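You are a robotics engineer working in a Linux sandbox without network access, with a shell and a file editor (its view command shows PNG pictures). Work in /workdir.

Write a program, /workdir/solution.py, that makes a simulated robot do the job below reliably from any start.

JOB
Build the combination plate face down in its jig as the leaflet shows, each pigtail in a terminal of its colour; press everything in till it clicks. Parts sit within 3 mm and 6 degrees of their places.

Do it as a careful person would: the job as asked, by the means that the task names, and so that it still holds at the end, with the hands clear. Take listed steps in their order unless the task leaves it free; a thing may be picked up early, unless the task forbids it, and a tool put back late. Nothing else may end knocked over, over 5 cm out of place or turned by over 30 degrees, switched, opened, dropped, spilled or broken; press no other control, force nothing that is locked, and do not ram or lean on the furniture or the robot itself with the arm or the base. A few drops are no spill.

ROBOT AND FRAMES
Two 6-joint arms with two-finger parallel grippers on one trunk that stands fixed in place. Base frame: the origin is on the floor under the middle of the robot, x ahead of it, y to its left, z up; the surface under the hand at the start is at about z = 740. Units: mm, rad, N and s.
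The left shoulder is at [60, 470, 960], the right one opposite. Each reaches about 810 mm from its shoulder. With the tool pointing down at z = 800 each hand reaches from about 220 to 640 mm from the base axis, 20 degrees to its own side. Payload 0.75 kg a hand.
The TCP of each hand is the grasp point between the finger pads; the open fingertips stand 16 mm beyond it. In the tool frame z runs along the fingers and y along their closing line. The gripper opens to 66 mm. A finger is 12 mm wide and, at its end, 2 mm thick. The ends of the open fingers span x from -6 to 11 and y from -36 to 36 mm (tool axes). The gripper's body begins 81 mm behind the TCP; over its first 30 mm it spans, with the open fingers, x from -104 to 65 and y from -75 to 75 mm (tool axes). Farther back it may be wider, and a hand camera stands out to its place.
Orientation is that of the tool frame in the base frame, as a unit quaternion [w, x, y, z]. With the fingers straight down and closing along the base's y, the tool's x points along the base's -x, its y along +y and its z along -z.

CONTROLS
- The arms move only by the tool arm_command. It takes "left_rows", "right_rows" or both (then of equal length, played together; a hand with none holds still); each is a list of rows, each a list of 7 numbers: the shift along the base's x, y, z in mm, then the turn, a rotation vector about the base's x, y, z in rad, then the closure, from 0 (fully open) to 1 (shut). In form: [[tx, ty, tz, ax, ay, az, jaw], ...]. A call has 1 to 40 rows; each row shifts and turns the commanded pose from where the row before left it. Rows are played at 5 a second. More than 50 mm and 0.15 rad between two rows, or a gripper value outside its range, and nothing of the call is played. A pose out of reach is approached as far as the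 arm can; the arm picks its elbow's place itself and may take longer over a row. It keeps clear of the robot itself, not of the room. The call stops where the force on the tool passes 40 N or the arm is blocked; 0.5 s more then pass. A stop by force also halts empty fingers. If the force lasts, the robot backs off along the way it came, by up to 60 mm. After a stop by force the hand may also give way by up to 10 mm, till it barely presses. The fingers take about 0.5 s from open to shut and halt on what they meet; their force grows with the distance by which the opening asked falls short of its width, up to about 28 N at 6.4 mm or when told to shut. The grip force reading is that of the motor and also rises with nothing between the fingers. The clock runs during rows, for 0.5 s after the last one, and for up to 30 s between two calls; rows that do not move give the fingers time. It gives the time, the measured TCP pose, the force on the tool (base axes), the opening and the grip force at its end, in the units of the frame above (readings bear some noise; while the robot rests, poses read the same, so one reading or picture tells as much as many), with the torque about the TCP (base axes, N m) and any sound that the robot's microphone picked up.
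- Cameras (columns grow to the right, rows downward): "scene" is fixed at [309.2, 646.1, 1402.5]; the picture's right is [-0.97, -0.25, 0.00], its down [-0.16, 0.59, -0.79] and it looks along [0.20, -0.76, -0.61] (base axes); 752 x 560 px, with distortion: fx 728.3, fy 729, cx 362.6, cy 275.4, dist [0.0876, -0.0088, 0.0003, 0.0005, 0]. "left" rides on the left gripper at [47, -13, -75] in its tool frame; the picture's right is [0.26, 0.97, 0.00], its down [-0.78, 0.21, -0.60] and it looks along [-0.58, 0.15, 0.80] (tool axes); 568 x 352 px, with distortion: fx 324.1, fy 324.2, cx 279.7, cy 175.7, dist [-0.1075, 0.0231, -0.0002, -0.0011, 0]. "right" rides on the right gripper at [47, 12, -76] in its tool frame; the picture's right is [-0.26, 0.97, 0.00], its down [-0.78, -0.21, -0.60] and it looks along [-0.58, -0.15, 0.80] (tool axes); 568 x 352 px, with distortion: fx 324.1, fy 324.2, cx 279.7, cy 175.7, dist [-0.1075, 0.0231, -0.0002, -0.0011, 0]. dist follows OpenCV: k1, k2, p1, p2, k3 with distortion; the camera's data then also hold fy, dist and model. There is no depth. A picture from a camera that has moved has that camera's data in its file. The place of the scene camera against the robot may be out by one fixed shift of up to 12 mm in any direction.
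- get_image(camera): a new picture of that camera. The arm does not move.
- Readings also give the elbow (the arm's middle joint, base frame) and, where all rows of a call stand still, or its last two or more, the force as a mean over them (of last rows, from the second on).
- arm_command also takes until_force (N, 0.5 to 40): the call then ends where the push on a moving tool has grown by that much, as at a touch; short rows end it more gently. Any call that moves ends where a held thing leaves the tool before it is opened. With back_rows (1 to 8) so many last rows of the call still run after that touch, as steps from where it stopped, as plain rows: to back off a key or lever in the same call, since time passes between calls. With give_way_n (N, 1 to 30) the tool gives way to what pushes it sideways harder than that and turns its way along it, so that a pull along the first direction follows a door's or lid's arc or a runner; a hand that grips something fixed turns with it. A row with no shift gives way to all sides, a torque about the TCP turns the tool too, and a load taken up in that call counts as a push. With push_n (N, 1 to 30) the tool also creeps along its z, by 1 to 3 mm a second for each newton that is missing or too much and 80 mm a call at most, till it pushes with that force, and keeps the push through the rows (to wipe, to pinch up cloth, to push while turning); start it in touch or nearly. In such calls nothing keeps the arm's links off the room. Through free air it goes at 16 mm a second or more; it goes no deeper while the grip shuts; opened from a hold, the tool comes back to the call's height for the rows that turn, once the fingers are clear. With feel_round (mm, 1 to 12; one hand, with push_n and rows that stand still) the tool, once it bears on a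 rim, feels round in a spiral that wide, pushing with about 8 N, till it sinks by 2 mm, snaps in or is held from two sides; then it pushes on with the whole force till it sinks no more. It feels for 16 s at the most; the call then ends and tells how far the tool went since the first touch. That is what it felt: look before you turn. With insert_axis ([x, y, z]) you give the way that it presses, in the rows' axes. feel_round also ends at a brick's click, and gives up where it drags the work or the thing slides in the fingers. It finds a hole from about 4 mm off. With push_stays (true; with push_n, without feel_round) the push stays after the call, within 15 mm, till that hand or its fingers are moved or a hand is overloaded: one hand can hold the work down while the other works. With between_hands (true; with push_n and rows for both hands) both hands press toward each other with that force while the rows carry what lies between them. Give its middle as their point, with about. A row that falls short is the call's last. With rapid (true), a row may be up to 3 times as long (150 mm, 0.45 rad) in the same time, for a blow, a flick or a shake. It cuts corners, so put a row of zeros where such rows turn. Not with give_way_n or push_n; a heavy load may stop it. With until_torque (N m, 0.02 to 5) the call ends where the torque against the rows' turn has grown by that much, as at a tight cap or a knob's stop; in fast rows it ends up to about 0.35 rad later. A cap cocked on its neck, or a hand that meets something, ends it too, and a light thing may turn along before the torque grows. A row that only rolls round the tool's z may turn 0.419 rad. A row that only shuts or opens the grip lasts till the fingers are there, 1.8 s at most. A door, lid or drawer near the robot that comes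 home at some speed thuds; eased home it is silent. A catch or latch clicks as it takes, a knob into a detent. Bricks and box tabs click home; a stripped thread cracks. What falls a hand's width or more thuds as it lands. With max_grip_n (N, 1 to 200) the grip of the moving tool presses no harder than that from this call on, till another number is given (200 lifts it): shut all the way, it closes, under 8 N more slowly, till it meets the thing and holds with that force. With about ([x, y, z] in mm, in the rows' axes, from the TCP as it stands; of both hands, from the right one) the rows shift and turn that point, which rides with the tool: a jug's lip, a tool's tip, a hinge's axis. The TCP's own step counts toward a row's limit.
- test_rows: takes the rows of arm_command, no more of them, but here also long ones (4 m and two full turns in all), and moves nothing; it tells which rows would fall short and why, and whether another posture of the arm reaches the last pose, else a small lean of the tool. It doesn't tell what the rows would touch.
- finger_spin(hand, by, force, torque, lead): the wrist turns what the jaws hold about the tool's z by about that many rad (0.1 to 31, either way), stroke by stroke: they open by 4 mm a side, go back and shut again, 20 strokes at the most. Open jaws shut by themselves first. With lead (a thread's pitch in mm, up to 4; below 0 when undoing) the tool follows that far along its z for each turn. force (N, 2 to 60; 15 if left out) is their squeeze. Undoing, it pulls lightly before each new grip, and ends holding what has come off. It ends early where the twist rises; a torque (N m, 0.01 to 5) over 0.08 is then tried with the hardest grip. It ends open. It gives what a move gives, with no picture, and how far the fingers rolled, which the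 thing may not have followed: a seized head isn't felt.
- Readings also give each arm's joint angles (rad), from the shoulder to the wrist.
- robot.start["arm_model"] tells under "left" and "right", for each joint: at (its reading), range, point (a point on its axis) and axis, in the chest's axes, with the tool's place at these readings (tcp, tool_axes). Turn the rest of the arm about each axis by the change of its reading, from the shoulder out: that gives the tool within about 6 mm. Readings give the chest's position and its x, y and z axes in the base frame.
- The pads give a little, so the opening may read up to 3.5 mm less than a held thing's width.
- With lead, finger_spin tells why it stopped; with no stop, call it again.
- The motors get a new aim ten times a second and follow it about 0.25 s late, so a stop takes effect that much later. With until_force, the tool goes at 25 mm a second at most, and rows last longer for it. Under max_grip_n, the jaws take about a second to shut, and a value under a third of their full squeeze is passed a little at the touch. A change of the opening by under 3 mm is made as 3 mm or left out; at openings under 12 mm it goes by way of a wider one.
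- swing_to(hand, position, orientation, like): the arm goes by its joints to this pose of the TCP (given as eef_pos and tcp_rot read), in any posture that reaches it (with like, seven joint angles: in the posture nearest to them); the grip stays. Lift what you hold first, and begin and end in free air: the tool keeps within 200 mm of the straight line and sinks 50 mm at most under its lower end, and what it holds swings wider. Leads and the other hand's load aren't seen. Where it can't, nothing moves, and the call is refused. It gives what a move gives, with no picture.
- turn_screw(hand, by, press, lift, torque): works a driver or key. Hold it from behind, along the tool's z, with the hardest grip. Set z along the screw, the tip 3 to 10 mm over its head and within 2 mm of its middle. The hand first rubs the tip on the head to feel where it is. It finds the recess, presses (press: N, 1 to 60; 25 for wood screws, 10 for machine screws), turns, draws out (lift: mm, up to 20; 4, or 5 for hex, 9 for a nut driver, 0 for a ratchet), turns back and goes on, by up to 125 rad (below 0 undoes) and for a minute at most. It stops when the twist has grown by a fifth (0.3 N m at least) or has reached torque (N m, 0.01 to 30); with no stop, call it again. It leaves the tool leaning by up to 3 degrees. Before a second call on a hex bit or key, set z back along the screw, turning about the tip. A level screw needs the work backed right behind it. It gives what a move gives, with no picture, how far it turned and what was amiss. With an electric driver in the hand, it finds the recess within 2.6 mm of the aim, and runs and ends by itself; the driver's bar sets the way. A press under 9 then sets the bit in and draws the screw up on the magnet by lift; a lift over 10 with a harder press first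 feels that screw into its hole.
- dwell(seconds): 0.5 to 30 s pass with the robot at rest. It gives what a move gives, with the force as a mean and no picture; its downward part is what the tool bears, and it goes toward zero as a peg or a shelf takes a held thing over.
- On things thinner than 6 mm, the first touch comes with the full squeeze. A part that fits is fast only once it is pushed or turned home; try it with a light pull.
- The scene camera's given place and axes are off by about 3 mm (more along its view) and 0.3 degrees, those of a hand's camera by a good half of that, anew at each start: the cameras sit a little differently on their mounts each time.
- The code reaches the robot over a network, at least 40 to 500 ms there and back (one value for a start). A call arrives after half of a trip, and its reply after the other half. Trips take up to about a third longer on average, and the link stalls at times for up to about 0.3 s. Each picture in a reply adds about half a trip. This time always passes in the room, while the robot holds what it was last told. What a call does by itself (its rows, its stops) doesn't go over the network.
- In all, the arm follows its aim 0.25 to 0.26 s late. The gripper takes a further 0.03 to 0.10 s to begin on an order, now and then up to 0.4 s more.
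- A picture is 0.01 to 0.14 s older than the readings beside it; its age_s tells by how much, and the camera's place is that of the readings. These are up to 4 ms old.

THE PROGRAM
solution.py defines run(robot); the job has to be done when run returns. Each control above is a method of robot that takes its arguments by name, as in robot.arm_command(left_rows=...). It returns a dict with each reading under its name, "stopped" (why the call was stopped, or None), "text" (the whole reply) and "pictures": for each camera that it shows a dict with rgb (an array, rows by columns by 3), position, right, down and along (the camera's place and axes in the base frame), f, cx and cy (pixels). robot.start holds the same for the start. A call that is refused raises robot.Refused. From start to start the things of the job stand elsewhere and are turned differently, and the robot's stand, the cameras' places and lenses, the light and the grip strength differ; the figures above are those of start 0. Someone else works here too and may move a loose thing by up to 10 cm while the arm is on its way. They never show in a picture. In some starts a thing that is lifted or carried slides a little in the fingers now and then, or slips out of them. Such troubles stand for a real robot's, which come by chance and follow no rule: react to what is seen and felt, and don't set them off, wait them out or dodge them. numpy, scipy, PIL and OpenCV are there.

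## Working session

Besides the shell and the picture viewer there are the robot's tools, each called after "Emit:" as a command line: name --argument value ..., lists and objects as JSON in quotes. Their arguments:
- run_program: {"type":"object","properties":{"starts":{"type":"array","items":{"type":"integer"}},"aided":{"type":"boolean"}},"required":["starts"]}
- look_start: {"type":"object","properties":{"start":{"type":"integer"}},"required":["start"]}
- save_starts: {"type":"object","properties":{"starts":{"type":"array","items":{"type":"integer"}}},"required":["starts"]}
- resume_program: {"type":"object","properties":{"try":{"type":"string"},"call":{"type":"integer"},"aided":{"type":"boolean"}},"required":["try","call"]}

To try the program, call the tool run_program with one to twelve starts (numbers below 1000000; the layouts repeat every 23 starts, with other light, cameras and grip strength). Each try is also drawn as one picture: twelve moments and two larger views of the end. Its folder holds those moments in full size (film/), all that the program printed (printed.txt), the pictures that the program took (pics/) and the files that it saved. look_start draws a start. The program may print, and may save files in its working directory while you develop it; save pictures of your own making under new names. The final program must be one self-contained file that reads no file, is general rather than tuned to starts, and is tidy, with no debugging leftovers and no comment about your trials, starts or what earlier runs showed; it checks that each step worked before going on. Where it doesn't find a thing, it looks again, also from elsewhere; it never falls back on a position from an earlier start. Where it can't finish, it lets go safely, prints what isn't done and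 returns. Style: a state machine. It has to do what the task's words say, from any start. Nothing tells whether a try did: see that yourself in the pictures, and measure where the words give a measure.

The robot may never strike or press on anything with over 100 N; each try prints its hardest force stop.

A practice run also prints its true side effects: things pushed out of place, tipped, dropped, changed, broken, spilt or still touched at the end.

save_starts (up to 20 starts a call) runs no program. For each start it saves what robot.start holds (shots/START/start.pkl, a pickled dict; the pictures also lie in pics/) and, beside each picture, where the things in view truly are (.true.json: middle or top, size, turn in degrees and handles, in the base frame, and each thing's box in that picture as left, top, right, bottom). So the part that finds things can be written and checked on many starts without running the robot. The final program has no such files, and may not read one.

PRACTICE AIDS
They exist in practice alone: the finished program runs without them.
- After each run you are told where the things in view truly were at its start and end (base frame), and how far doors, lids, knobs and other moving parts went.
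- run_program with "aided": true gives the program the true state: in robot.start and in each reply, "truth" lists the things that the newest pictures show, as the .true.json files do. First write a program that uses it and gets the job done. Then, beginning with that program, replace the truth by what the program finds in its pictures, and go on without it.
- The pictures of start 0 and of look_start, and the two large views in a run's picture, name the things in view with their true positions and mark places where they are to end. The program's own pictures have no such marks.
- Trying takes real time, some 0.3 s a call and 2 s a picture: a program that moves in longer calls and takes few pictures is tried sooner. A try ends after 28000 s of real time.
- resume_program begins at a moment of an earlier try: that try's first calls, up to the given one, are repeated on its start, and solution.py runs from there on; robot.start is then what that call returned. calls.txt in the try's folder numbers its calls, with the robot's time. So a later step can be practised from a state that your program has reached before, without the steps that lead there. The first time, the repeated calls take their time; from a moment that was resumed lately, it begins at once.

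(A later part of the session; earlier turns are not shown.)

```bash
cd /workdir && ls && wc -l src/*.py && cat src/40_motion.py
```

```text
N
__pycache__
a.png
a.py
an1.py
an10.py
an2.py
an3.py
an4.py
an5.py
an6.py
an7.py
an8.py
an9.py
base.py
build.sh
c1.py
cal.pkl
d.txt
d1.py
d2.py
dev.py
dev2.py
dry.py
e1.py
e10.py
e11.py
e12.py
e13.py
e2.py
e20.py
e21.py
e3.py
e4.py
e5.py
e6.py
e7.py
e8.py
e9.py
ed.py
exp.py
feas.py
feas2.py
geo.py
h1.py
h2.py
h3.py
j1.py
j2.py
j3.py
j4.py
jig_items.pkl
jig_p.pkl
k1.py
k10.py
k11.py
k2.py
k3.py
k4.py
k5.py
k6.py
k7.py
k8.py
k9.py
last.sh
lay.py
mem.txt
models_dev.py
o.png
out.sh
p1.py
p2.py
p3.py
pics
q.py
r1.py
r2.py
r3.py
res.py
runs
seg.sh
seq.py
sheet.py
shots
sm.sh
solution.py
src
src_038
src_047
start0
t1.py
t2.py
t3.py
tr.sh
v
ws.sh
   208 src/10_geometry.py
   122 src/20_arm.py
   209 src/30_vision.py
    66 src/32_colours.py
   172 src/35_shapes.py
   265 src/40_motion.py
   166 src/50_plan.py
   191 src/55_find.py
   116 src/57_wire.py
   324 src/60_bench.py
   291 src/70_hands.py
   271 src/80_job.py
  2401 total


# ---------------------------------------------------------------------------
# Moving one arm.
# ---------------------------------------------------------------------------

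# A joint rests this far (rad) from its command: it sags under weight and trails by its friction.
SAG = np.array([0.0, 3.3, 2.0, 11.0, 8.0, 0.0]) * 1e-3
FRICTION = np.array([2.8, 10.0, 6.0, 2.8, 5.0, 2.3]) * 1e-3
FRICTION_PER_TORQUE = np.array([0.0, 1.4, 0.0, 0.0, 0.0, 0.0]) * 1e-3
STIFFNESS = np.array([300.0, 265.0, 227.0, 60.0, 60.0, 30.0]) * 1e3
SEVEN = [0, 1, 3, 4, 5, 6]
SHOULDER = 1


def between(A, B, step, turn=0.1):
    """Poses along the straight way from A to B, without A."""
    twist = difference(B, A)
    count = max(1, math.ceil(max(np.linalg.norm(twist[:3]) / step, np.linalg.norm(twist[3:]) / turn)))
    return [nudged(A, twist * k / count) for k in range(1, count + 1)]


class Arm:
    """One arm. Poses given to it and taken from it are true poses, not those that it reads."""

    def __init__(self, robot, side, heard):
        self.robot, self.side, self.chain, self.heard = robot, side, Chain(side), heard
        self.offsets = np.zeros(6)
        self.base = self.footing = np.eye(4)
        self.read(robot.start)
        self.given_mount = inverse(self.chain.tool(self.q)) @ View(robot.start['pictures'][side]).T
        self.mount = self.given_mount
        self.direction = np.ones(6)
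        self.trim, self.give = np.zeros((2, 6)), np.zeros(6)
        self.command = self.q - self.lag(self.q)
        self.jaw = 0.0
        self.load = self.grip = None

    def read(self, reply):
        side = self.side
        q = np.array(reply[side + '_joint angles'])[SEVEN]
        w, x, y, z = reply[side + '_tcp_rot']
        self.q = self.fuse(q, pose(reply[side + '_eef_pos'], Rotation.from_quat([x, y, z, w]).as_matrix()))
        self.opening = reply[side + '_gripper_width']
        self.wrench = np.r_[reply[side + '_wrist_force'], np.multiply(reply[side + '_wrist_torque'], 1000)]
        self.heard += [reply['heard']] if reply.get('heard') else []
        self.reply = reply

    def fuse(self, q, T):
        """The joint angles that agree best with a reading of the joints and one of the pose."""
        scale = np.array([0.15] * 3 + [0.001] * 3)
        J = self.chain.jacobian(q) / scale[:, None]
        return q + np.linalg.solve(J.T @ J + np.eye(6) / 0.0007 ** 2, J.T @ (difference(T, self.chain.tool(q)) / scale))

    def tool(self, q=None):
        return self.base @ self.chain.tool((self.q if q is None else q) + self.offsets)

    def joints(self, T):
        return self.chain.joints(inverse(self.base) @ T)[0] - self.offsets

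    def reaches(self, T, stretch=0.0):
        """Whether a pose is in reach; a stretch of 1 uses up the margin that plans leave."""
        q, distance = self.chain.joints(inverse(self.base) @ T)
        return (distance < REACH + 4 * stretch) & ((q > JOINT_MIN - 0.05 * stretch)
                                                   & (q < JOINT_MAX + 0.05 * stretch)).all(-1)

    def within_reach(self, T):
        """The pose, drawn toward the shoulder if it lies too far from it."""
        wrist = apply(inverse(self.base) @ T, [0, 0, -HAND]) - self.chain.shoulder
        longest = math.sqrt(max((REACH + 1) ** 2 - wrist[2] ** 2, 1.0))
        return shifted(T, np.r_[wrist[:2], 0] * min(longest / np.linalg.norm(wrist[:2]) - 1, 0))

    def lag(self, q):
        torques = self.chain.weight_torques(q)
        friction = FRICTION + FRICTION_PER_TORQUE * np.abs(torques)
        return SAG * torques - self.direction * friction + np.where(self.direction > 0, *self.trim) + self.give

    def learn_lag(self, moved):
        """Adapt the lag of the joints that have just moved through free air and come to rest."""
        surprise = np.clip(self.q - self.command - self.lag(self.q), -0.01, 0.01) * moved
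        self.trim += 0.2 * surprise * np.array([self.direction > 0, self.direction < 0])

    def play(self, commands, hold=0, **options):
        """Send joint commands as rows; False if the arm was stopped."""
        rows, T = [], self.chain.tool(self.command)
        for command in commands:
            command = np.minimum(command, COMMAND_MAX)
            for step in between(T, self.chain.tool(command), 48, 0.14):
                rows.append([float(v) for v in difference(step, T)] + [self.jaw])
                T = step
            self.command = command
        rows += [[0.0] * 6 + [self.jaw]] * hold
        for first in range(0, len(rows), 40):
            self.read(self.robot.arm_command(**{self.side + '_rows': rows[first:first + 40]}, **options))
            if self.reply['stopped'] or 'out of reach' in self.reply['text']:
                self.command, self.give = self.q, np.zeros(6)
                return False
        return True

    def follow(self, path, hold=0, **options):
        """Go through these joint angles, allowing for sag and friction."""
        commands, last = [], self.q
        for q in path:
            moves = np.abs(q - last) > 0.0015
            self.direction = np.where(moves, np.sign(q - last), self.direction)
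            last = np.where(moves, q, last)
            commands.append(q - self.lag(q))
        return self.play(commands, hold, **options)

    def go(self, T, step=25.0, hold=0, **options):
        ways = between(self.tool(), T, step)
        return self.follow([self.joints(self.within_reach(way)) for way in ways], hold, **options)

    def miss(self, goal, point):
        """The twist, taken at a point of the tool, that is still needed to reach the goal."""
        T = self.tool()
        return np.r_[apply(goal, point) - apply(T, point), difference(goal, T)[3:]]

    def correct(self, miss, point):
        """The command that makes up for a small miss. The shoulder never rises for it: it sticks too hard."""
        scale = np.array([0.15, 0.15, 1.0, 0.01, 0.01, 0.01])
        reluctance = np.diag(1 / np.square([0.004, 0.002, 0.002, 0.01, 0.01, 0.01]))
        J = self.chain.jacobian(self.q + self.offsets, apply(self.tool(), point)) / scale[:, None]
        step = np.linalg.solve(J.T @ J + reluctance, J.T @ (miss / scale))
        if step[SHOULDER] < 0:
            J[:, SHOULDER] = 0
            step = np.linalg.solve(J.T @ J + reluctance, J.T @ (miss / scale))
        moves = np.abs(step) > 0.0007
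        self.direction = np.where(moves, np.sign(step), self.direction)
        return np.where(moves, self.q + step - self.lag(self.q), self.command), step * moves

    def settle(self, goal, point, tolerance=0.5, tries=6):
        """Bring a point of the tool over the place that it has at the goal; return the miss that is left."""
        for _ in range(tries):
            if np.linalg.norm(self.miss(goal, point)[:2]) < tolerance:
                break
            before, (command, step) = self.q, self.correct(self.miss(goal, point), point)
            self.play([command], hold=1)
            self.learn_lag((step != 0) & (((self.q - before) * self.direction > 0.001) | (np.abs(step) > 0.0015)))
        return np.linalg.norm(self.miss(goal, point)[:2])

    def creep(self, shift):
        """Shift the command a little way, keeping the corrections that it holds."""
        change, old_lag = self.joints(shifted(self.tool(), shift)) - self.q, self.lag(self.q)
        if change[SHOULDER] < 0:
            change = self.joints(shifted(self.tool(), shift * UP)) - self.q
        self.direction = np.where(np.abs(change) > 0.0007, np.sign(change), self.direction)
        start = self.command + old_lag - self.lag(self.q)
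        return self.play([start + change / 2, start + change], hold=1)

    def approach(self, goal, point, tolerance=0.5):
        """Come down to the goal, so that the joints' friction is known, and settle there."""
        self.go(shifted(goal, 6 * UP), 6)
        self.go(goal, 3, hold=1)
        return self.settle(goal, point, tolerance)

    def lower(self, goal, point):
        """Steer a point of the tool down to its place at the goal, or until it is borne; return the height left."""
        start, asked = self.miss(goal, point)[2], 0.0
        miss = self.miss(goal, point)
        while miss[2] < -0.7 and asked - (miss[2] - start) < 7:
            depth = np.clip(-miss[2], 1.5, 4.0)
            asked += depth
            if not self.creep(np.r_[0.7 * miss[:2], -depth]):
                break
            miss = self.miss(goal, point)
            note('      lower', miss[:3], self.wrench[2], level=2)
        return -miss[2]

    def rise(self, height, step=6.0):
        return self.go(shifted(self.tool(), height * UP), step)

    def press(self, force, point, over, sunk):
        """Bear down with this force at a point of the tool that has sunk so far, and keep it over a place."""
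        tool, start = self.tool(), self.command
        at = apply(tool, point)
        give = force * self.chain.jacobian(self.q + self.offsets, at)[2] / STIFFNESS
        end = self.command = start + self.q - self.joints(shifted(tool, sunk * UP)) + self.give - give
        self.give = give
        if np.linalg.norm((over - at)[:2]) > 0.5:
            end = self.correct(np.r_[(over - at)[:2], np.zeros(4)], point)[0]
        self.command = start
        return self.play([start + (end - start) * k / 3 for k in (1, 2, 3)], hold=1)

    def relax(self):
        self.give = np.zeros(6)
        self.play([self.q - self.lag(self.q)], hold=1)

    def open_to(self, opening, **options):
        self.jaw = float(np.clip(1 - opening / FULL_OPENING, 0, 1))
        self.play([], hold=3, **options)

    def swing(self, q):
        """Go to these joint angles by an absolute order, which puts the command in step again."""
        self.direction = np.sign(q - self.q)
        self.command = q - self.lag(q)
        T = self.chain.tool(self.command)
        x, y, z, w = Rotation.from_matrix(T[:3, :3]).as_quat()
        self.read(self.robot.swing_to(hand=self.side, position=T[:3, 3].tolist(), orientation=[w, x, y, z],
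                                      like=np.insert(self.command, 2, 0.0).tolist()))

    def look(self):
        view = View(self.robot.get_image(camera=self.side)['pictures'][self.side])
        view.arm, view.q = self, self.fuse(self.q, view.T @ inverse(self.given_mount))
        view.T = self.tool(view.q) @ self.mount
        view.cover(finger(self.opening), self.tool(view.q), 7)
        return view


class Calibration:
    """Finds the jig's pose, and each arm's joint offsets, footing and camera mount, from views of the jig."""

    ARM_SPREAD = np.r_[1.0 * DEG, 0.5 * DEG, 0.5 * DEG, [2.5 * DEG] * 3, [2.0] * 3, [0.17 * DEG] * 3,
                       [1.0] * 3, [0.3 * DEG] * 3]
    JIG_SPREAD = np.array([30.0, 30.0, 0.3, 0.1 * DEG, 0.1 * DEG, 10 * DEG])
    FLOOR = np.diag(np.square([0.25] * 3 + [0.001] * 3))

    def __init__(self, arms, jig):
        self.arms, self.first_jig, self.jig = arms, jig, jig
        self.x = np.zeros(18 * len(arms) + 6)
        self.seen = []

    def add(self, view, fit):
        if fit:
            note('   ', view.arm.side, view.q.round(1), '%.2f %d' % (fit.support, fit.count), twist(fit.T, self.jig), level=2)
            covariance = 4 * np.linalg.inv(fit.information + spread(10, 5)) + self.FLOOR
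            whiten = np.linalg.inv(np.linalg.cholesky(covariance))
            self.seen.append((view.arm, view.q, inverse(view.T) @ fit.T, whiten))
            self.solve()

    def count(self, arm):
        return sum(seen[0] is arm for seen in self.seen)

    def solve(self):
        prior = np.diag(1 / np.square(np.r_[np.tile(self.ARM_SPREAD, len(self.arms)), self.JIG_SPREAD]))
        for tolerance in (100, 100, 10, 5, 5):
            H, g = prior.copy(), -prior @ self.x
            for arm, q, relative, whiten in self.seen:
                miss, J = self._miss(arm, q, relative)
                miss, J = whiten @ miss, whiten @ J
                trust = 1 / (1 + miss @ miss / tolerance ** 2)
                H += trust * J.T @ J
                g -= trust * J.T @ miss
            self.x += np.linalg.solve(H, g)
            self.jig = nudged(self.first_jig, self.x[-6:])
            for arm, x in zip(self.arms, self.x[:-6].reshape(-1, 18)):
                arm.offsets = x[:6].copy()
                arm.mount = nudged(arm.given_mount, x[6:12])
                arm.base = arm.footing = nudged(pose(arm.chain.shoulder), x[12:]) @ pose(-arm.chain.shoulder)

    def _miss(self, arm, q, relative):
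        tool = arm.tool(q)
        camera = tool @ arm.mount
        seen = camera @ relative
        point = seen[:3, 3]

        def rigid(axes, pivot):
            return np.block([[axes, np.cross(axes.T, point - pivot).T], [np.zeros((3, 3)), axes]])

        J = np.zeros((6, len(self.x)))
        first = 18 * self.arms.index(arm)
        J[:, first:first + 18] = np.hstack([arm.chain.jacobian(q + arm.offsets, point),
                                            rigid(tool[:3, :3], camera[:3, 3]), rigid(np.eye(3), arm.chain.shoulder)])
        J[:, -6:] = -np.eye(6)
        return difference(seen, self.jig), J
```

```bash
cd /workdir && cat t3.py && cat exp.py && cat build.sh
```

```text
RESUME=['047_start16/ck892']
def creepB(self,shift,point):
    scale=np.array([0.15,0.15,0.3,0.01,0.01,0.01])
    reluctance=np.diag(1/np.square([0.01,0.02,0.0005,0.01,0.01,0.01]))
    J=self.chain.jacobian(self.q+self.offsets,apply(self.tool(),point))/scale[:,None]
    step=np.linalg.solve(J.T@J+reluctance,J.T@(np.r_[shift,0,0,0]/scale))
    old=self.lag(self.q);moves=np.abs(step)>0.0007
    self.direction=np.where(moves,np.sign(step),self.direction);step=step*moves
    start=self.command+old-self.lag(self.q)
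    return self.play([start+step/2,start+step],hold=1)
def patch(job,state):
    L=[];tag=[''];play=Arm.play
    def logged(self,*a,**k):
        q0=self.q;r=play(self,*a,**k);L.append(dict(tag=tag[0],c=self.command,q0=q0,q=self.q,d=self.direction,trim=self.trim.copy(),tq=self.chain.weight_torques(self.q),w=self.wrench,miss=self.miss(*G),text=self.reply['text'][:80]));return r
    arm=job.arms[0];rnd=np.random.default_rng(1);G=[np.eye(4),TIP];Arm.play=logged
    for k in range(48):
        r=rnd.uniform(570,700);az=rnd.uniform(52,62)*DEG;p=np.r_[arm.chain.shoulder[:2]+r*np.array([math.cos(az),math.sin(az)]),780]
        T=spun(pose(p));c=grip_costs([arm],WIRE.grips[:96],[t for t,_ in T],job.terrain())[:,0]+[g.cost for g in WIRE.grips[:96]]
        i,j=np.unravel_index(np.argmin(c),c.shape)
        if not np.isfinite(c[i,j]): continue
        goal=T[i][0]@WIRE.grips[j].T;pt=inverse(WIRE.grips[j].T)[:3,3];G[:]=goal,pt
        tag[0]='travel';job.travel(arm,shifted(goal,75*UP))
        if k==0: arm.open_to(0)
        tag[0]='approach';arm.approach(shifted(goal,17*UP),pt)
        goal=shifted(goal,np.r_[rnd.normal(0,.8,2),0]);G[0]=goal;tag[0]='wait';_time.sleep(0);arm.play([],hold=10)
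        tag[0]='settle';arm.settle(shifted(goal,17*UP),pt);s=''
        for n in range(8):
            m=arm.miss(goal,pt);s+='(%.1f %.1f %.1f)'%(-m[:2]@[math.cos(az),math.sin(az)],-m[:2]@[-math.sin(az),math.cos(az)],-m[2])
            if m[2]>-4.7: break
            tag[0]='AB'[k%2];sh=np.r_[0.7*m[:2],-np.clip(-m[2]-4,1.5,4)]
            creepB(arm,sh,pt) if k%2 else arm.creep(sh)
        note('AB'[k%2],'r%d'%r,s)
    pickle.dump(L,open('moves.pkl','wb'));raise SystemError


import pickle,builtins,zlib,io,traceback,time as _time
_out=open('out.txt','w');_all=open('all.txt','w')
np.set_printoptions(precision=2,suppress=True,linewidth=200)
ROBOT=[None]
def note(*a,level=1):
    for f in (_all,_out)[:3-level]: builtins.print(*a,file=f,flush=True)
def print(*a): note('[%d]'%ROBOT[0].n,*a)
def twist(A,B): return '[%.1f %.1f %.1f | %.1f %.1f %.1f]'%tuple(difference(A,B)*[1,1,1,57.3,57.3,57.3])
_log=open('log.pkl','wb')
def keep(tag,v,**kw):
    pickle.dump(dict(tag=tag,n=ROBOT[0].n,side=v.arm.side,rgb=v.rgb.astype(np.uint8),free=np.packbits(v.free),focal=v.focal,centre=v.centre,dist=v.dist,T=v.T,q=v.q,tool=v.arm.tool(v.q),opening=v.arm.opening,**kw),_log);_log.flush()
class Counted:
    def __init__(s,robot,n=0): s.r=robot;s.n=n;s.start=robot.start;s.Refused=robot.Refused;ROBOT[0]=s
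    def __getattr__(s,k):
        f=getattr(s.r,k)
        def g(**kw):
            s.n+=1;r=f(**kw)
            if r.get('stopped') or r.get('heard') or 'out of reach' in r['text']: note('      (%d %s: %s / %s)'%(s.n,k,(r.get('stopped') or '')[:70],r.get('heard')),*([r[h+k2] for h in ('right','left') if h in (r.get('stopped') or '') for k2 in ('_wrist_force','_joint angles')]))
            if 'truth' in r: watch(s.n,k,r)
            return r
        return g
_seen={};JOB=[None]
def watch(n,k,r):
    J=JOB[0];held=[a.load[0] for a in J.arms if a.load] if J else []
    words=[{PLATE:'face plate',FRAME:'frame',MODULE:' module$',WIRE:p.name}[p.kind] for p in held];moved=[]
    for x in r['truth']:
        if 'centre' not in x: continue
        v=np.array([*x['centre'],x.get('tilt',0)/1.5],float);o=_seen.get(x['name'])
        if o is None or np.abs(v-o).max()>2.5:
            _seen[x['name']]=v
            if o is not None:
                mine=any(w in x['name']+'$' for w in words)
                note('      truth',n,k,x['name'],x['centre'],x.get('tilt'),level=2)
                if not mine and not any(w in m for m in moved for w in ('plate',)): moved.append('%s %s t%d'%(x['name'],(v-o)[:3].astype(int).tolist(),x.get('tilt',0)))
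    if moved: note('      TRUTH',n,'; '.join(moved))
_G=dict(PLATE=PLATE,FRAME=FRAME,MODULE=MODULE,WIRE=WIRE)
class _P(pickle.Pickler):
    def persistent_id(s,o):
        if isinstance(o,Counted): return 'robot'
        if isinstance(o,Kind): return [k for k in _G if _G[k] is o][0]
        if isinstance(o,type) and globals().get(o.__name__) is o and o.__name__!='Rotation': return o.__name__
class _U(pickle.Unpickler):
    def persistent_load(s,k): return ROBOT[0] if k=='robot' else globals()[k]
def checkpoint(job,state):
    JOB[0]=job
    b=io.BytesIO();_P(b).dump((job,state));open('ck%d.pkl'%ROBOT[0].n,'wb').write(zlib.compress(b.getvalue(),1))
def restore(robot,path):
    Counted(robot,int(path.split('ck')[-1][:-4]));return _U(io.BytesIO(zlib.decompress(open(path,'rb').read()))).load()
RESUME=[]
def patch(job,state): return state
def upgrade(job):
    for a in job.arms: a.__dict__.setdefault('footing',a.base)
    for p in job.parts: p.__dict__.setdefault('presses',0);p.__dict__.setdefault('tried',[])
def run(robot):
    try:
        if robot.start['time']>0:
            def age(p):
                j=restore(robot,'/workdir/runs/'+p+'.pkl')[0];return abs(max(a.reply['time'] for a in j.arms)-robot.start['time'])+sum(100*np.abs(a.q-np.array(robot.start[a.side+'_joint angles'])[SEVEN]).max() for a in j.arms)
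            job,state=restore(robot,'/workdir/runs/'+min(RESUME,key=age)+'.pkl');upgrade(job);job.run(patch(job,state))
        else: Job(Counted(robot)).run()
    except Exception: note(traceback.format_exc())
#!/bin/sh
# usage: build.sh [extra files]  -> solution.py
cd /workdir; cat src/*.py "$@" > solution.py; python3 -m py_compile solution.py
```

```bash
cd /workdir && cat src/70_hands.py
```

```text
# ---------------------------------------------------------------------------
# Handling the parts.
# ---------------------------------------------------------------------------

# How far above its seat each kind of part first meets the seat's rim.
LEAD = {PLATE: 10.0, FRAME: 10.0, MODULE: 16.0, WIRE: 13.0}
PRESS_HEIGHT = {FRAME: 10.0, MODULE: 20.0, WIRE: 48.0}
RIM_FORCE = {FRAME: 20.0, MODULE: 20.0, WIRE: 5.0}
MOST_FORCE = 33.0
PAST_RIM = 11.5
SIDE_STEPS = (0.0, 0.5, -0.5, 1.0, -1.0)


def grip_spread(tool, T):
    """Information matrix of a held part's pose: the pads leave it free only in their own plane."""
    R = tool[:3, :3].T
    arm = np.cross(np.eye(3), tool[:3, 3] - T[:3, 3]).T
    A = np.block([[R, R @ arm], [np.zeros((3, 3)), R]]) / np.array([4, 0.6, 4, 1.5 * DEG, 9 * DEG, 1.5 * DEG])[:, None]
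    return A.T @ A


def between_pads(held):
    """A pigtail's pose in the tool, brought into the plane of the pads."""
    axis = held[:3, 2]
    return pose(held[:3, 3] * [1, 0, 1], rot(np.cross(axis, unit(axis * [1, 0, 1]))) @ held[:3, :3])


class Hands(Bench):
    """The bench, with the skills of the hands on it."""

    def plan(self, part, goals, fitting):
        """The next carry toward one of the goals. A part that is hard to get at is first fetched nearer."""
        kind, terrain = part.kind, self.terrain(part)
        sources = either_end(part.T) if kind is WIRE else [(part.T, 0.0)]
        move = plan_move(self.arms, kind.grips, sources, goals, self.stops(part, kind.rests[:3]), terrain, fitting)
        if move:
            return move
        stops, moves = self.stops(part, sorted(kind.rests, key=lambda T: -T[2, :3] @ part.T[2, :3])[:1]), []
        for pivot, holds, most in skew_grips(kind):
            sources = [(nudged(part.T @ pose(pivot), np.r_[np.zeros(5), a * DEG]) @ inverse(pose(pivot)), abs(a) / 10)
                       for a in range(-most, most + 1, 5)]
            moves.append(plan_move(self.arms, holds, sources, stops, [], terrain, False))
        move = min(filter(None, moves), key=lambda move: move.cost, default=None)
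        if not move:
            raise Trouble(f'no hand can take the {part.name} where it has to go')
        move.final = False
        return move

    def take(self, part, move):
        """Close the fingers on a part, after a last look at it from over it."""
        arm, grip, kind = move.arm, move.grip, part.kind
        on_part = inverse(part.T) @ move.source @ grip.T
        goal = part.T @ on_part
        self.travel(arm, shifted(goal, max(LIFT, 12 - self.terrain().opening_gap(goal, grip.width, 1)) * UP))
        if arm.opening < FULL_OPENING - 3:
            arm.open_to(FULL_OPENING)
        view = arm.look()
        prior = spread(1.5, 1.5, 0.7, 0.1 if kind is WIRE else 2)
        fit = self.fit(part, [view], [part.T], prior, 3)
        keep('hover ' + part.name, view, P=fit.T)
        note('  hover %.2f n%d' % (fit.support, fit.count), twist(fit.T, part.T))
        if fit.count > 25 and fit.support < (0.15 if kind is WIRE else 0.3):
            raise Trouble(f'the {part.name} is no longer there')
        if fit.count > 25 and fit.support > (0.35 if kind is WIRE else 0.5):
            part.T = fit.T
            goal = part.T @ on_part
        arm.open_to(grip.opening)
        shallow = kind is WIRE and grip.shallow
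        goal = shifted(goal, -3.5 * shallow * UP)
        top = np.clip(apply(part.T, kind.points)[:, 2].max() - apply(goal, TIP)[2], 3, 14)
        for _ in range(3):
            miss = arm.approach(shifted(goal, (top + 4 + 4 * shallow) * UP), TIP, 0.8)
            left = arm.lower(goal, TIP)
            if kind is WIRE and not shallow:
                arm.settle(goal, TIP, 1.2, 3)
                left = -arm.miss(goal, TIP)[2]
            note('  take miss %.1f left %.1f' % (miss, left), twist(arm.tool(), goal))
            if left > -1.6 and np.linalg.norm(arm.miss(goal, TIP)[:2]) < 2.5:
                break
        if left > 1.5 or shallow:
            arm.relax()
        arm.open_to(0)
        note('    width', arm.opening, 'of', grip.width)
        if not grip.holds(arm.opening):
            arm.open_to(grip.opening)
            raise Trouble(f'the fingers missed the {part.name}')
        arm.load, arm.grip = (part, inverse(grip.T)), grip
        part.tried.clear()
        self.heard.clear()

    def fetch(self, part, goals, fitting=True):
        """Pick a part up so that it can go to one of the goals, by way of the table if need be; return that move."""
        name = part.name
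        for _ in range(5):
            move = self.plan(part, goals, fitting)
            self.take(part, move)
            part.seat = None
            move.arm.rise(LIFT, 4)
            self.check_hold(move.arm)
            if move.final:
                return move
            self.set_down(move.arm, move.target)
            self.locate(part)
            if fitting and part.name != name:
                raise Trouble(f'the {name} was lost sight of')
        raise Trouble(f'no good grip on the {part.name} was reached')

    def set_down(self, arm, place):
        part, held = arm.load
        if part.kind is WIRE and tilt_of(place) < 15 * DEG:
            self.lay(arm, place)
            return
        goal = place @ inverse(held)
        self.travel(arm, shifted(goal, LIFT * UP))
        self.check_hold(arm)
        arm.approach(shifted(goal, 8 * UP), held[:3, 3], 3)
        left = arm.lower(goal, held[:3, 3])
        note('  set down left %.1f' % left)
        self.let_go(arm)

    def handiest(self, arm, places):
        """The best of these places, pairs of a pose and a cost, for the held part as it now lies in the hand."""
        part, held = arm.load
        grip = Grip(inverse(held), arm.grip.centre, arm.grip.width, arm.grip.opening, False, 0)
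        costs = grip_costs([arm], [grip], [T for T, _ in places], self.terrain(part)).ravel() + [c for _, c in places]
        if not np.isfinite(costs).any():
            raise Trouble(f'the {part.name} lies so in the hand that it cannot be placed')
        return places[np.argmin(costs)][0]

    def put_away(self, arm):
        """Set the held part down at the handiest free place."""
        part = arm.load[0]
        part.seat = None
        self.set_down(arm, self.handiest(arm, self.stops(part, part.kind.rests[:3])))

    def put_down_here(self, arm):
        """Lower the held part onto whatever is under it, and let go."""
        part, held = arm.load
        gap = self.terrain(part).hand_gap(arm.tool(), arm.grip.opening, 0, apply(held, part.kind.points))
        if gap > 3:
            arm.go(shifted(arm.tool(), -gap * UP), 4)
        self.let_go(arm)

    def let_go(self, arm):
        part, held = arm.load
        part.T = arm.tool() @ held
        arm.relax()
        arm.open_to(arm.grip.opening)
        arm.load = None
        arm.rise(max(LIFT, apply(part.T, part.kind.points)[:, 2].max() - apply(arm.tool(), TIP)[2] + 12))

    def host(self, part):
        """The shape and pose of the thing that a held part is about to go into."""
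        shapes = {PLATE: [JIG], WIRE: [BLOCK, *NAMED_MODULES.values()]}.get(part.kind, [PLATE.shape])
        return min((thing for thing in self.things(part) if thing[0] in shapes),
                   key=lambda thing: np.linalg.norm(thing[1][:2, 3] - part.seat[:2, 3]))

    def anchor(self, view, part):
        """Take up what is left of an arm's error, by where its camera sees the host of a held part."""
        shape, T = self.host(part)
        others = [thing for thing in nearby(self.things(), T[:3, 3]) if thing[1] is not T]
        fit = search_shape([view], shape, [T], spread(1.2, 0.03, 0.5), 2.5, others)[0]
        note('    anchor %s %.2f n%d' % (view.arm.side, fit.support, fit.count), twist(fit.T, T), level=2)
        if fit.support > 0.45 and fit.count > 40:
            shift = T[:3, 3] - fit.T[:3, 3]
            view.T, view.arm.base = shifted(view.T, shift), shifted(view.arm.base, shift)

    def measure(self, arm, beside):
        """Find how the part lies in the hand, from the other hand's view and a new one of its own."""
        self.check_hold(arm)
        (part, held), views = arm.load, [beside, arm.look()]
        beside.cover(finger(arm.opening) + HAND_BODY, arm.tool())
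        for view in views:
            self.anchor(view, part)
        tool = arm.tool()
        if part.kind is WIRE:
            guess = tool @ between_pads(held)
            fit = self.fit(part, views, [guess], grip_spread(tool, guess), 7)
        else:
            guesses = [tool @ pose(TIP, rot_y(a * DEG)) @ pose(-TIP) @ held for a in (0, -5, 5, -12, 12, -22, 22)]
            moved = self.fit(part, views, guesses, grip_spread(tool, guesses[0]), 7)
            same = fit_shape(views, part.shape, guesses[0], spread(1, 1), self.around(part), (3, 2.5, 2, 1.5, 1.5))
            fit = moved if moved.support > same.support + 0.04 else same
        for view in views: keep('held ' + part.name, view, P=fit.T)
        note('  held %.2f n%d' % (fit.support, fit.count), twist(fit.T, tool @ held), 'dist %d' % np.linalg.norm(beside.T[:3, 3] - part.centre), 'face %.2f' % abs(unit((part.centre - beside.T[:3, 3]) * [1, 1, 0]) @ tool[:3, 1]))
        if fit.support < (0.2 if part.kind is WIRE else 0.35):
            raise Trouble(f'the {part.name} was not seen well in the hand')
        part.T, arm.load = fit.T, (part, inverse(tool) @ fit.T)
        return arm.load[1]

    def aim(self, arm, seat):
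        """The tool pose that puts the held part in its seat; it may stay a little askew where the arm is at its limits."""
        part, held = arm.load
        if part.kind is WIRE:
            seat = seat @ pose(rotation=rot_z(heading((inverse(seat) @ arm.tool() @ held)[:3, 0])))
        askew = difference(arm.tool() @ held, seat)[3:]
        for degrees in range(9):
            goal = nudged(seat, np.r_[0, 0, 0, askew * min(degrees * DEG / np.linalg.norm(askew), 1)]) @ inverse(held)
            if arm.reaches(goal, 1):
                return goal
        raise Trouble(f'the {part.name} has turned too far in the hand')

    def present(self, arm, seat):
        """Bring the held part over a seat, clear of its neighbours, and the other hand's camera beside it."""
        part, held = arm.load
        watcher, lead, goal = self.other(arm), LEAD[part.kind], seat @ inverse(held)
        height = lead + (62 if part.kind is WIRE else 20)
        self.travel(arm, shifted(goal, height * UP))
        self.check_hold(arm)
        part.seat = seat
        stations = [(arm.q, apply(part.T, [0, 0, 5])), (arm.joints(arm.within_reach(goal)), seat[:3, 3] + (lead + 5) * UP)]
        posts = self.posts(part) if part.kind is WIRE else []

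        def dislike(sights):
            return 3 * crowding(sights, seat[:3, 3], posts) + 2.5 * (unit(np.cross(sights, UP)) @ goal[:3, 1]) ** 2

        def fits(tool):
            return all(sees_past(arm, q, watcher, tool, target) for q, target in stations)

        middle = seat[:3, 3] + (lead + height + 10) / 2 * UP
        self.measure(arm, self.view_of(middle, 170, arms=[watcher], slope=35 * DEG, dislike=dislike, fits=fits))

    def enter(self, arm, seat, short):
        """Lower the presented part into its seat, to so far short of home; return the height that is left."""
        part, held = arm.load
        above = (LEAD[part.kind] + 4) * UP
        for _ in range(3):
            arm.approach(shifted(self.aim(arm, seat), above), held[:3, 3])
            held = self.measure(arm, self.other(arm).look())
            goal = self.aim(arm, seat)
            miss = arm.miss(shifted(goal, above), held[:3, 3])
            if np.linalg.norm(miss[3:]) < 1.8 * DEG and np.linalg.norm(miss[:2]) < 3 and miss[2] < 3:
                break
        miss = arm.settle(shifted(goal, above), held[:3, 3])
        note('  enter miss %.1f' % miss, twist(arm.tool() @ held, goal @ held))
        left = arm.lower(shifted(goal, short * UP), held[:3, 3]) + short
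        note('  entered left %.1f' % left, twist(arm.tool() @ held, goal @ held), arm.wrench[2])
        return left

    def back_out(self, arm, seat):
        """Lift the held part straight out of its seat."""
        part, held = arm.load
        arm.relax()
        arm.rise(max(LEAD[part.kind] + 6 - (arm.tool() @ held)[2, 3] + seat[2, 3], 4), 4)
        self.check_hold(arm)

    def lay(self, arm, seat):
        """Lay the held part loosely in a seat."""
        self.present(arm, seat)
        for tries_left in (2, 1, 0):
            if self.enter(arm, seat, 1.5) < 4.5 or not tries_left:
                break
            self.back_out(arm, seat)
        self.let_go(arm)

    def insert(self, arm, seat, forces, enough=-4.0):
        """Press the held module past the rim of its slot, trying a little to either side; return its height."""
        self.present(arm, seat)
        for side_step in SIDE_STEPS:
            aim = seat @ pose(side_step * Y_AXIS)
            self.enter(arm, aim, 9.5)
            height = self.press(arm, aim, forces, enough)
            if self.snapped() or height < PAST_RIM:
                return height
            self.back_out(arm, aim)
        raise Trouble(f'the {arm.load[0].name} does not go into its slot')

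    def snapped(self):
        return any('snap' in sound or 'click' in sound for sound in self.heard)

    def press(self, arm, seat, forces, enough=-4.0):
        """Press the held part ever harder, till it clicks, stands on a rim or is low enough; return its height."""
        part, held = arm.load
        point = apply(held, [0, 0, PRESS_HEIGHT[part.kind]])
        heights = [(arm.tool() @ held)[2, 3] - seat[2, 3]] * 2
        for force in forces:
            on_rim = force > RIM_FORCE[part.kind] and heights[-1] > max(LEAD[part.kind] - 5, heights[0] - 2)
            if self.snapped() or on_rim or heights[-1] < enough or arm.wrench[2] > MOST_FORCE:
                break
            free = arm.press(force, point, seat[:3, 3], max(heights[-2] - heights[-1], 0))
            heights.append((arm.tool() @ held)[2, 3] - seat[2, 3])
            note('    press', force, twist(arm.tool() @ held, seat @ pose(rotation=rot_z(heading((inverse(seat) @ arm.tool() @ held)[:3, 0]) * (part.kind is WIRE)))), arm.wrench[2], self.heard, level=2)
            if not free:
                break
        note('  pressed', force, 'Fz %.0f' % arm.wrench[2], np.round(heights[1:], 1), self.heard)
        arm.relax()
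        if heights[-1] < -1:
            arm.load = (part, inverse(arm.tool()) @ shifted(arm.tool() @ held, -heights[-1] * UP))
        return heights[-1]
```

```bash
cd /workdir && cat src/80_job.py
```

```text
# ---------------------------------------------------------------------------
# The job, as a state machine. Each state does one step, checks it and names the next state.
# ---------------------------------------------------------------------------

FIRM_PRESS = (6, 10, 14, 18, 22, 26, 30, 34, 38, 42)
LIGHT_PRESS = (4, 8, 11, 13)
WIRE_PRESS = (4, 7, 10, 13, 15, 17, 19, 21)
TRIES = 6
MOST_STEPS = 60


def sits(part, seat, height, turn=3.0, aside=2.2):
    """Whether a part lies within so many mm above and beside its seat, and within so many degrees of it."""
    T, centre = part.T, pose(part.kind.centre)
    if part.kind is WIRE:
        T = T @ pose(rotation=rot_z(-heading((inverse(seat) @ T)[:3, 0])))
    miss = difference(T @ centre, seat @ centre)
    note('  sits', part.name, twist(T @ centre, seat @ centre))
    return np.linalg.norm(miss[:2]) < aside and miss[2] < height and np.linalg.norm(miss[3:]) < turn * DEG


class Job(Hands):
    """The steps of the leaflet."""

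    def __init__(self, robot):
        super().__init__(robot)
        self.frame_turns = [np.eye(4), HALF_TURN]

    def run(self, state='look_round'):
        """Go from state to state; a state that fails is tried again, but not for ever."""
        troubles = Counter()
        for _ in range(MOST_STEPS):
            checkpoint(self, state)
            print('Step:', state.replace('_', ' '))
            try:
                state = getattr(self, state)()
            except (Trouble, self.robot.Refused) as trouble:
                print('Trouble:', trouble)
                troubles[state, len(self.undone())] += 1
                self.recover()
            if not state or max(troubles.values(), default=0) >= TRIES:
                break
        self.withdraw()
        print('Not done: ' + ', '.join(self.undone()) if self.undone() else 'The plate is built.')

    def undone(self):
        """The names of the parts that have not clicked in yet."""
        names = ['plate', 'frame', *SLOTS, *(f'{colour} pigtail' for colour in WIRE_TONES)]
        return [name for name in names if not (self.named(name) and self.named(name).clicked)]

    def withdraw(self):
        for arm in self.arms:
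            try:
                self.park(arm)
            except (Trouble, self.robot.Refused) as trouble:
                print('Trouble:', trouble)

    def recover(self):
        """Leave a part that is in its seat there, put down one that is still held, and take the hands up."""
        for arm in self.arms:
            try:
                if arm.load:
                    self.check_hold(arm)
                    part = arm.load[0]
                    if part.seat is None or part.T[2, 3] - part.seat[2, 3] > LEAD[part.kind] - 5:
                        arm.relax()
                        arm.rise(LIFT, 4)
                        self.put_away(arm)
            except (Trouble, self.robot.Refused) as trouble:
                print('Trouble:', trouble)
            if arm.load:
                self.put_down_here(arm)
            elif arm not in self.parked:
                arm.rise(LIFT)

    def named(self, name):
        return next((part for part in self.parts if part.name == name), None)

    def slot(self, name):
        """The seat of a module in the frame, as the frame was last seen."""
        frame = levelled(self.named('frame').T, JIG_TOP + PLATE_FLOOR)
        if frame[:3, 0] @ self.jig[:3, 0] < 0:
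            frame = frame @ HALF_TURN
        return frame @ pose(SLOTS[name] * Y_AXIS)

    def terminal(self, name, colour):
        """The seat of a pigtail in a module, as the module was last seen."""
        module = levelled(self.named(name).T, JIG_TOP + PLATE_FLOOR)
        return module @ pose([TERMINALS[name][colour], 0, MODULE_HEIGHT - TERMINAL_DEPTH])

    def locate_build(self):
        """Look at the plate in the jig, and from it place all that has clicked into it."""
        plate = self.named('plate')
        before = levelled(plate.T, JIG_TOP)
        self.locate(plate)
        if not any(sits(plate, self.jig @ turn, 3.0) for turn in (np.eye(4), HALF_TURN)):
            raise Trouble('the plate has left its place in the jig')
        plate.T = levelled(plate.T, JIG_TOP)
        for part in self.parts:
            if part.clicked:
                part.T = part.seat = plate.T @ inverse(before) @ part.T

    def frame_seats(self, turns):
        return [levelled(self.named('plate').T, JIG_TOP + PLATE_FLOOR) @ turn for turn in turns]

    def frame_turn(self):
        """How the frame is turned in the plate."""
        return np.eye(4) if self.named('plate').T[:3, 0] @ self.named('frame').T[:3, 0] > 0 else HALF_TURN

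    def set_aside(self, part):
        move = self.fetch(part, self.stops(part, part.kind.rests[:1]), False)
        self.set_down(move.arm, move.target)

    def ready_module(self, name):
        """The module of this name, just seen standing upright. Modules are stood up and read till it is found."""
        for _ in range(10):
            loose = [part for part in self.of_kind(MODULE) if not part.clicked]
            part = min(loose, key=lambda part: (part.name != name, part.name != 'module', part.T[2, 2] < 0.9,
                                                part.centre[0]))
            self.locate(part)
            if part.name == name:
                return part
            if part.name == 'module':
                self.set_aside(part)
        raise Trouble(f'the {name} was not told from the other modules')

    def look_round(self):
        self.survey()
        return 'lay_plate'

    def lay_plate(self):
        plate, seats = self.named('plate'), [self.jig, self.jig @ HALF_TURN]
        for part in self.parts:
            if part is not plate and (np.abs(apply(inverse(self.jig) @ part.T, part.kind.points)[:, :2]) < (46, 66)).all(1).any():
                self.locate(part)
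                self.set_aside(part)
        self.locate(plate)
        if not any(sits(plate, seat, 2.2) for seat in seats):
            move = self.fetch(plate, [(seat, 0.0) for seat in seats])
            self.lay(move.arm, move.target)
            self.locate(plate)
            if not sits(plate, move.target, 2.2):
                raise Trouble('the plate does not lie flat in the jig')
        return 'lay_frame'

    def lay_frame(self):
        frame, seats = self.named('frame'), self.frame_seats(self.frame_turns)
        self.locate(frame)
        if not any(sits(frame, seat, 4.5, 2.5) for seat in seats):
            move = self.fetch(frame, [(seat, 0.0) for seat in seats])
            self.lay(move.arm, move.target)
            self.locate(frame)
            if not sits(frame, move.target, 4.5, 2.5):
                raise Trouble('the frame does not lie flat in the plate')
        return 'try_frame'

    def try_frame(self):
        """The frame looks the same both ways round, but holds the socket at one end only: feel for its catch."""
        socket, frame = self.ready_module('socket'), self.named('frame')
        self.locate(frame)
        seat = self.slot('socket')
        arm = self.fetch(socket, [(seat, 0.0)]).arm
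        self.insert(arm, seat @ pose(0.2 * Y_AXIS), LIGHT_PRESS, PAST_RIM)
        frame.clicked |= self.snapped()
        self.let_go(arm)
        self.locate(socket)
        if not sits(socket, seat, 16, 12, 4):
            raise Trouble('the socket did not stay in its slot')
        return 'turn_frame' if sits(socket, seat, 3, 12, 4) else 'click_frame'

    def turn_frame(self):
        for part in self.of_kind(MODULE):
            if part.seat is not None:
                self.locate(part)
                self.set_aside(part)
        self.frame_turns = [self.frame_turn() @ HALF_TURN]
        return 'lay_frame'

    def click_frame(self):
        plate, frame = self.named('plate'), self.named('frame')
        if not frame.clicked:
            self.locate(frame)
            places = [(frame.T, 0.0)]
            move = plan_move(self.arms, CENTRE_GRIPS, places, places, [], self.terrain(frame), True)
            if not move:
                raise Trouble('no hand can press the frame')
            self.take(frame, move)
            self.press(move.arm, frame.T, FIRM_PRESS)
            frame.clicked = self.snapped()
            self.let_go(move.arm)
            if not frame.clicked:
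                raise Trouble('the frame did not click')
        frame.T = frame.seat = self.frame_seats([self.frame_turn()])[0]
        plate.clicked, plate.T = True, levelled(plate.T, JIG_TOP)
        return 'fit_module'

    def fit_module(self):
        name = next((name for name in SLOTS if not (self.named(name) and self.named(name).clicked)), None)
        if not name:
            return 'read_pigtails'
        part = self.ready_module(name)
        self.locate_build()
        seat = self.slot(name)
        if sits(part, seat, 13, 6, 3) and part.presses % 3 < 2:
            part.T = part.seat = shifted(seat, (part.T[2, 3] - seat[2, 3]) * UP)
            move = self.plan(part, [(seat, 0.0)], True)
            self.take(part, move)
            self.press(move.arm, seat, FIRM_PRESS)
        else:
            move = self.fetch(part, [(seat, 0.0)])
            self.insert(move.arm, seat, FIRM_PRESS)
        if not self.snapped():
            self.press(move.arm, seat, FIRM_PRESS[2:])
        part.presses += 1
        self.let_go(move.arm)
        if not self.snapped():
            raise Trouble(f'the {name} did not click')
        part.clicked, part.T, part.seat = True, seat, seat
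        return 'fit_module'

    def read_pigtails(self):
        found = {}
        for _ in range(3):
            if len(found) < len(WIRE_TONES):
                found = self.read_block()
        if not found:
            raise Trouble('no pigtails were seen in the block')
        spare = [part.T for part in self.of_kind(WIRE)
                 if all(np.linalg.norm(part.T[:3, 3] - T[:3, 3]) > 10 for T in found.values())]
        self.parts = [part for part in self.parts if part.kind is not WIRE]
        self.parts += [Part(f'{colour} pigtail', WIRE, found[colour] if colour in found else spare.pop())
                       for colour in WIRE_TONES]
        return 'fit_pigtail'

    def fit_pigtail(self):
        due = [(name, colour) for name in SLOTS for colour in TERMINALS[name] if not self.named(f'{colour} pigtail').clicked]
        if not due:
            return 'check'
        name, colour = due[0]
        self.locate_build()
        part, seat = self.named(f'{colour} pigtail'), self.terminal(name, colour)
        self.locate(part)
        if part.presses and sits(part, seat, 3):
            part.clicked = True
            return 'fit_pigtail'
        arm = self.fetch(part, spun(seat)).arm
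        for _ in range(3):
            self.present(arm, self.handiest(arm, spun(seat)))
            self.enter(arm, seat, 4)
            self.press(arm, seat, WIRE_PRESS)
            if self.snapped():
                break
            self.back_out(arm, seat)
        else:
            raise Trouble(f'the {part.name} did not click')
        self.let_go(arm)
        part.clicked, part.T, part.seat, part.presses = True, seat, seat, 1
        return 'fit_pigtail'

    def check(self):
        """Look once more at the finished work; a pigtail that is missing from its terminal is fitted again."""
        self.locate_build()
        pigtails = self.of_kind(WIRE)
        views = self.views_of(np.mean([part.centre for part in pigtails], 0), 190, 4, slope=40 * DEG)
        for part in pigtails:
            fit = fit_wire(views, part.colour, part.seat, spread(1, 1), self.around(part))
            note('  check', part.name, '%.2f n%d' % (fit.support, fit.count), twist(fit.T, part.seat))
            part.clicked = fit.support > 0.12
        return None if all(part.clicked for part in pigtails) else 'fit_pigtail'
```

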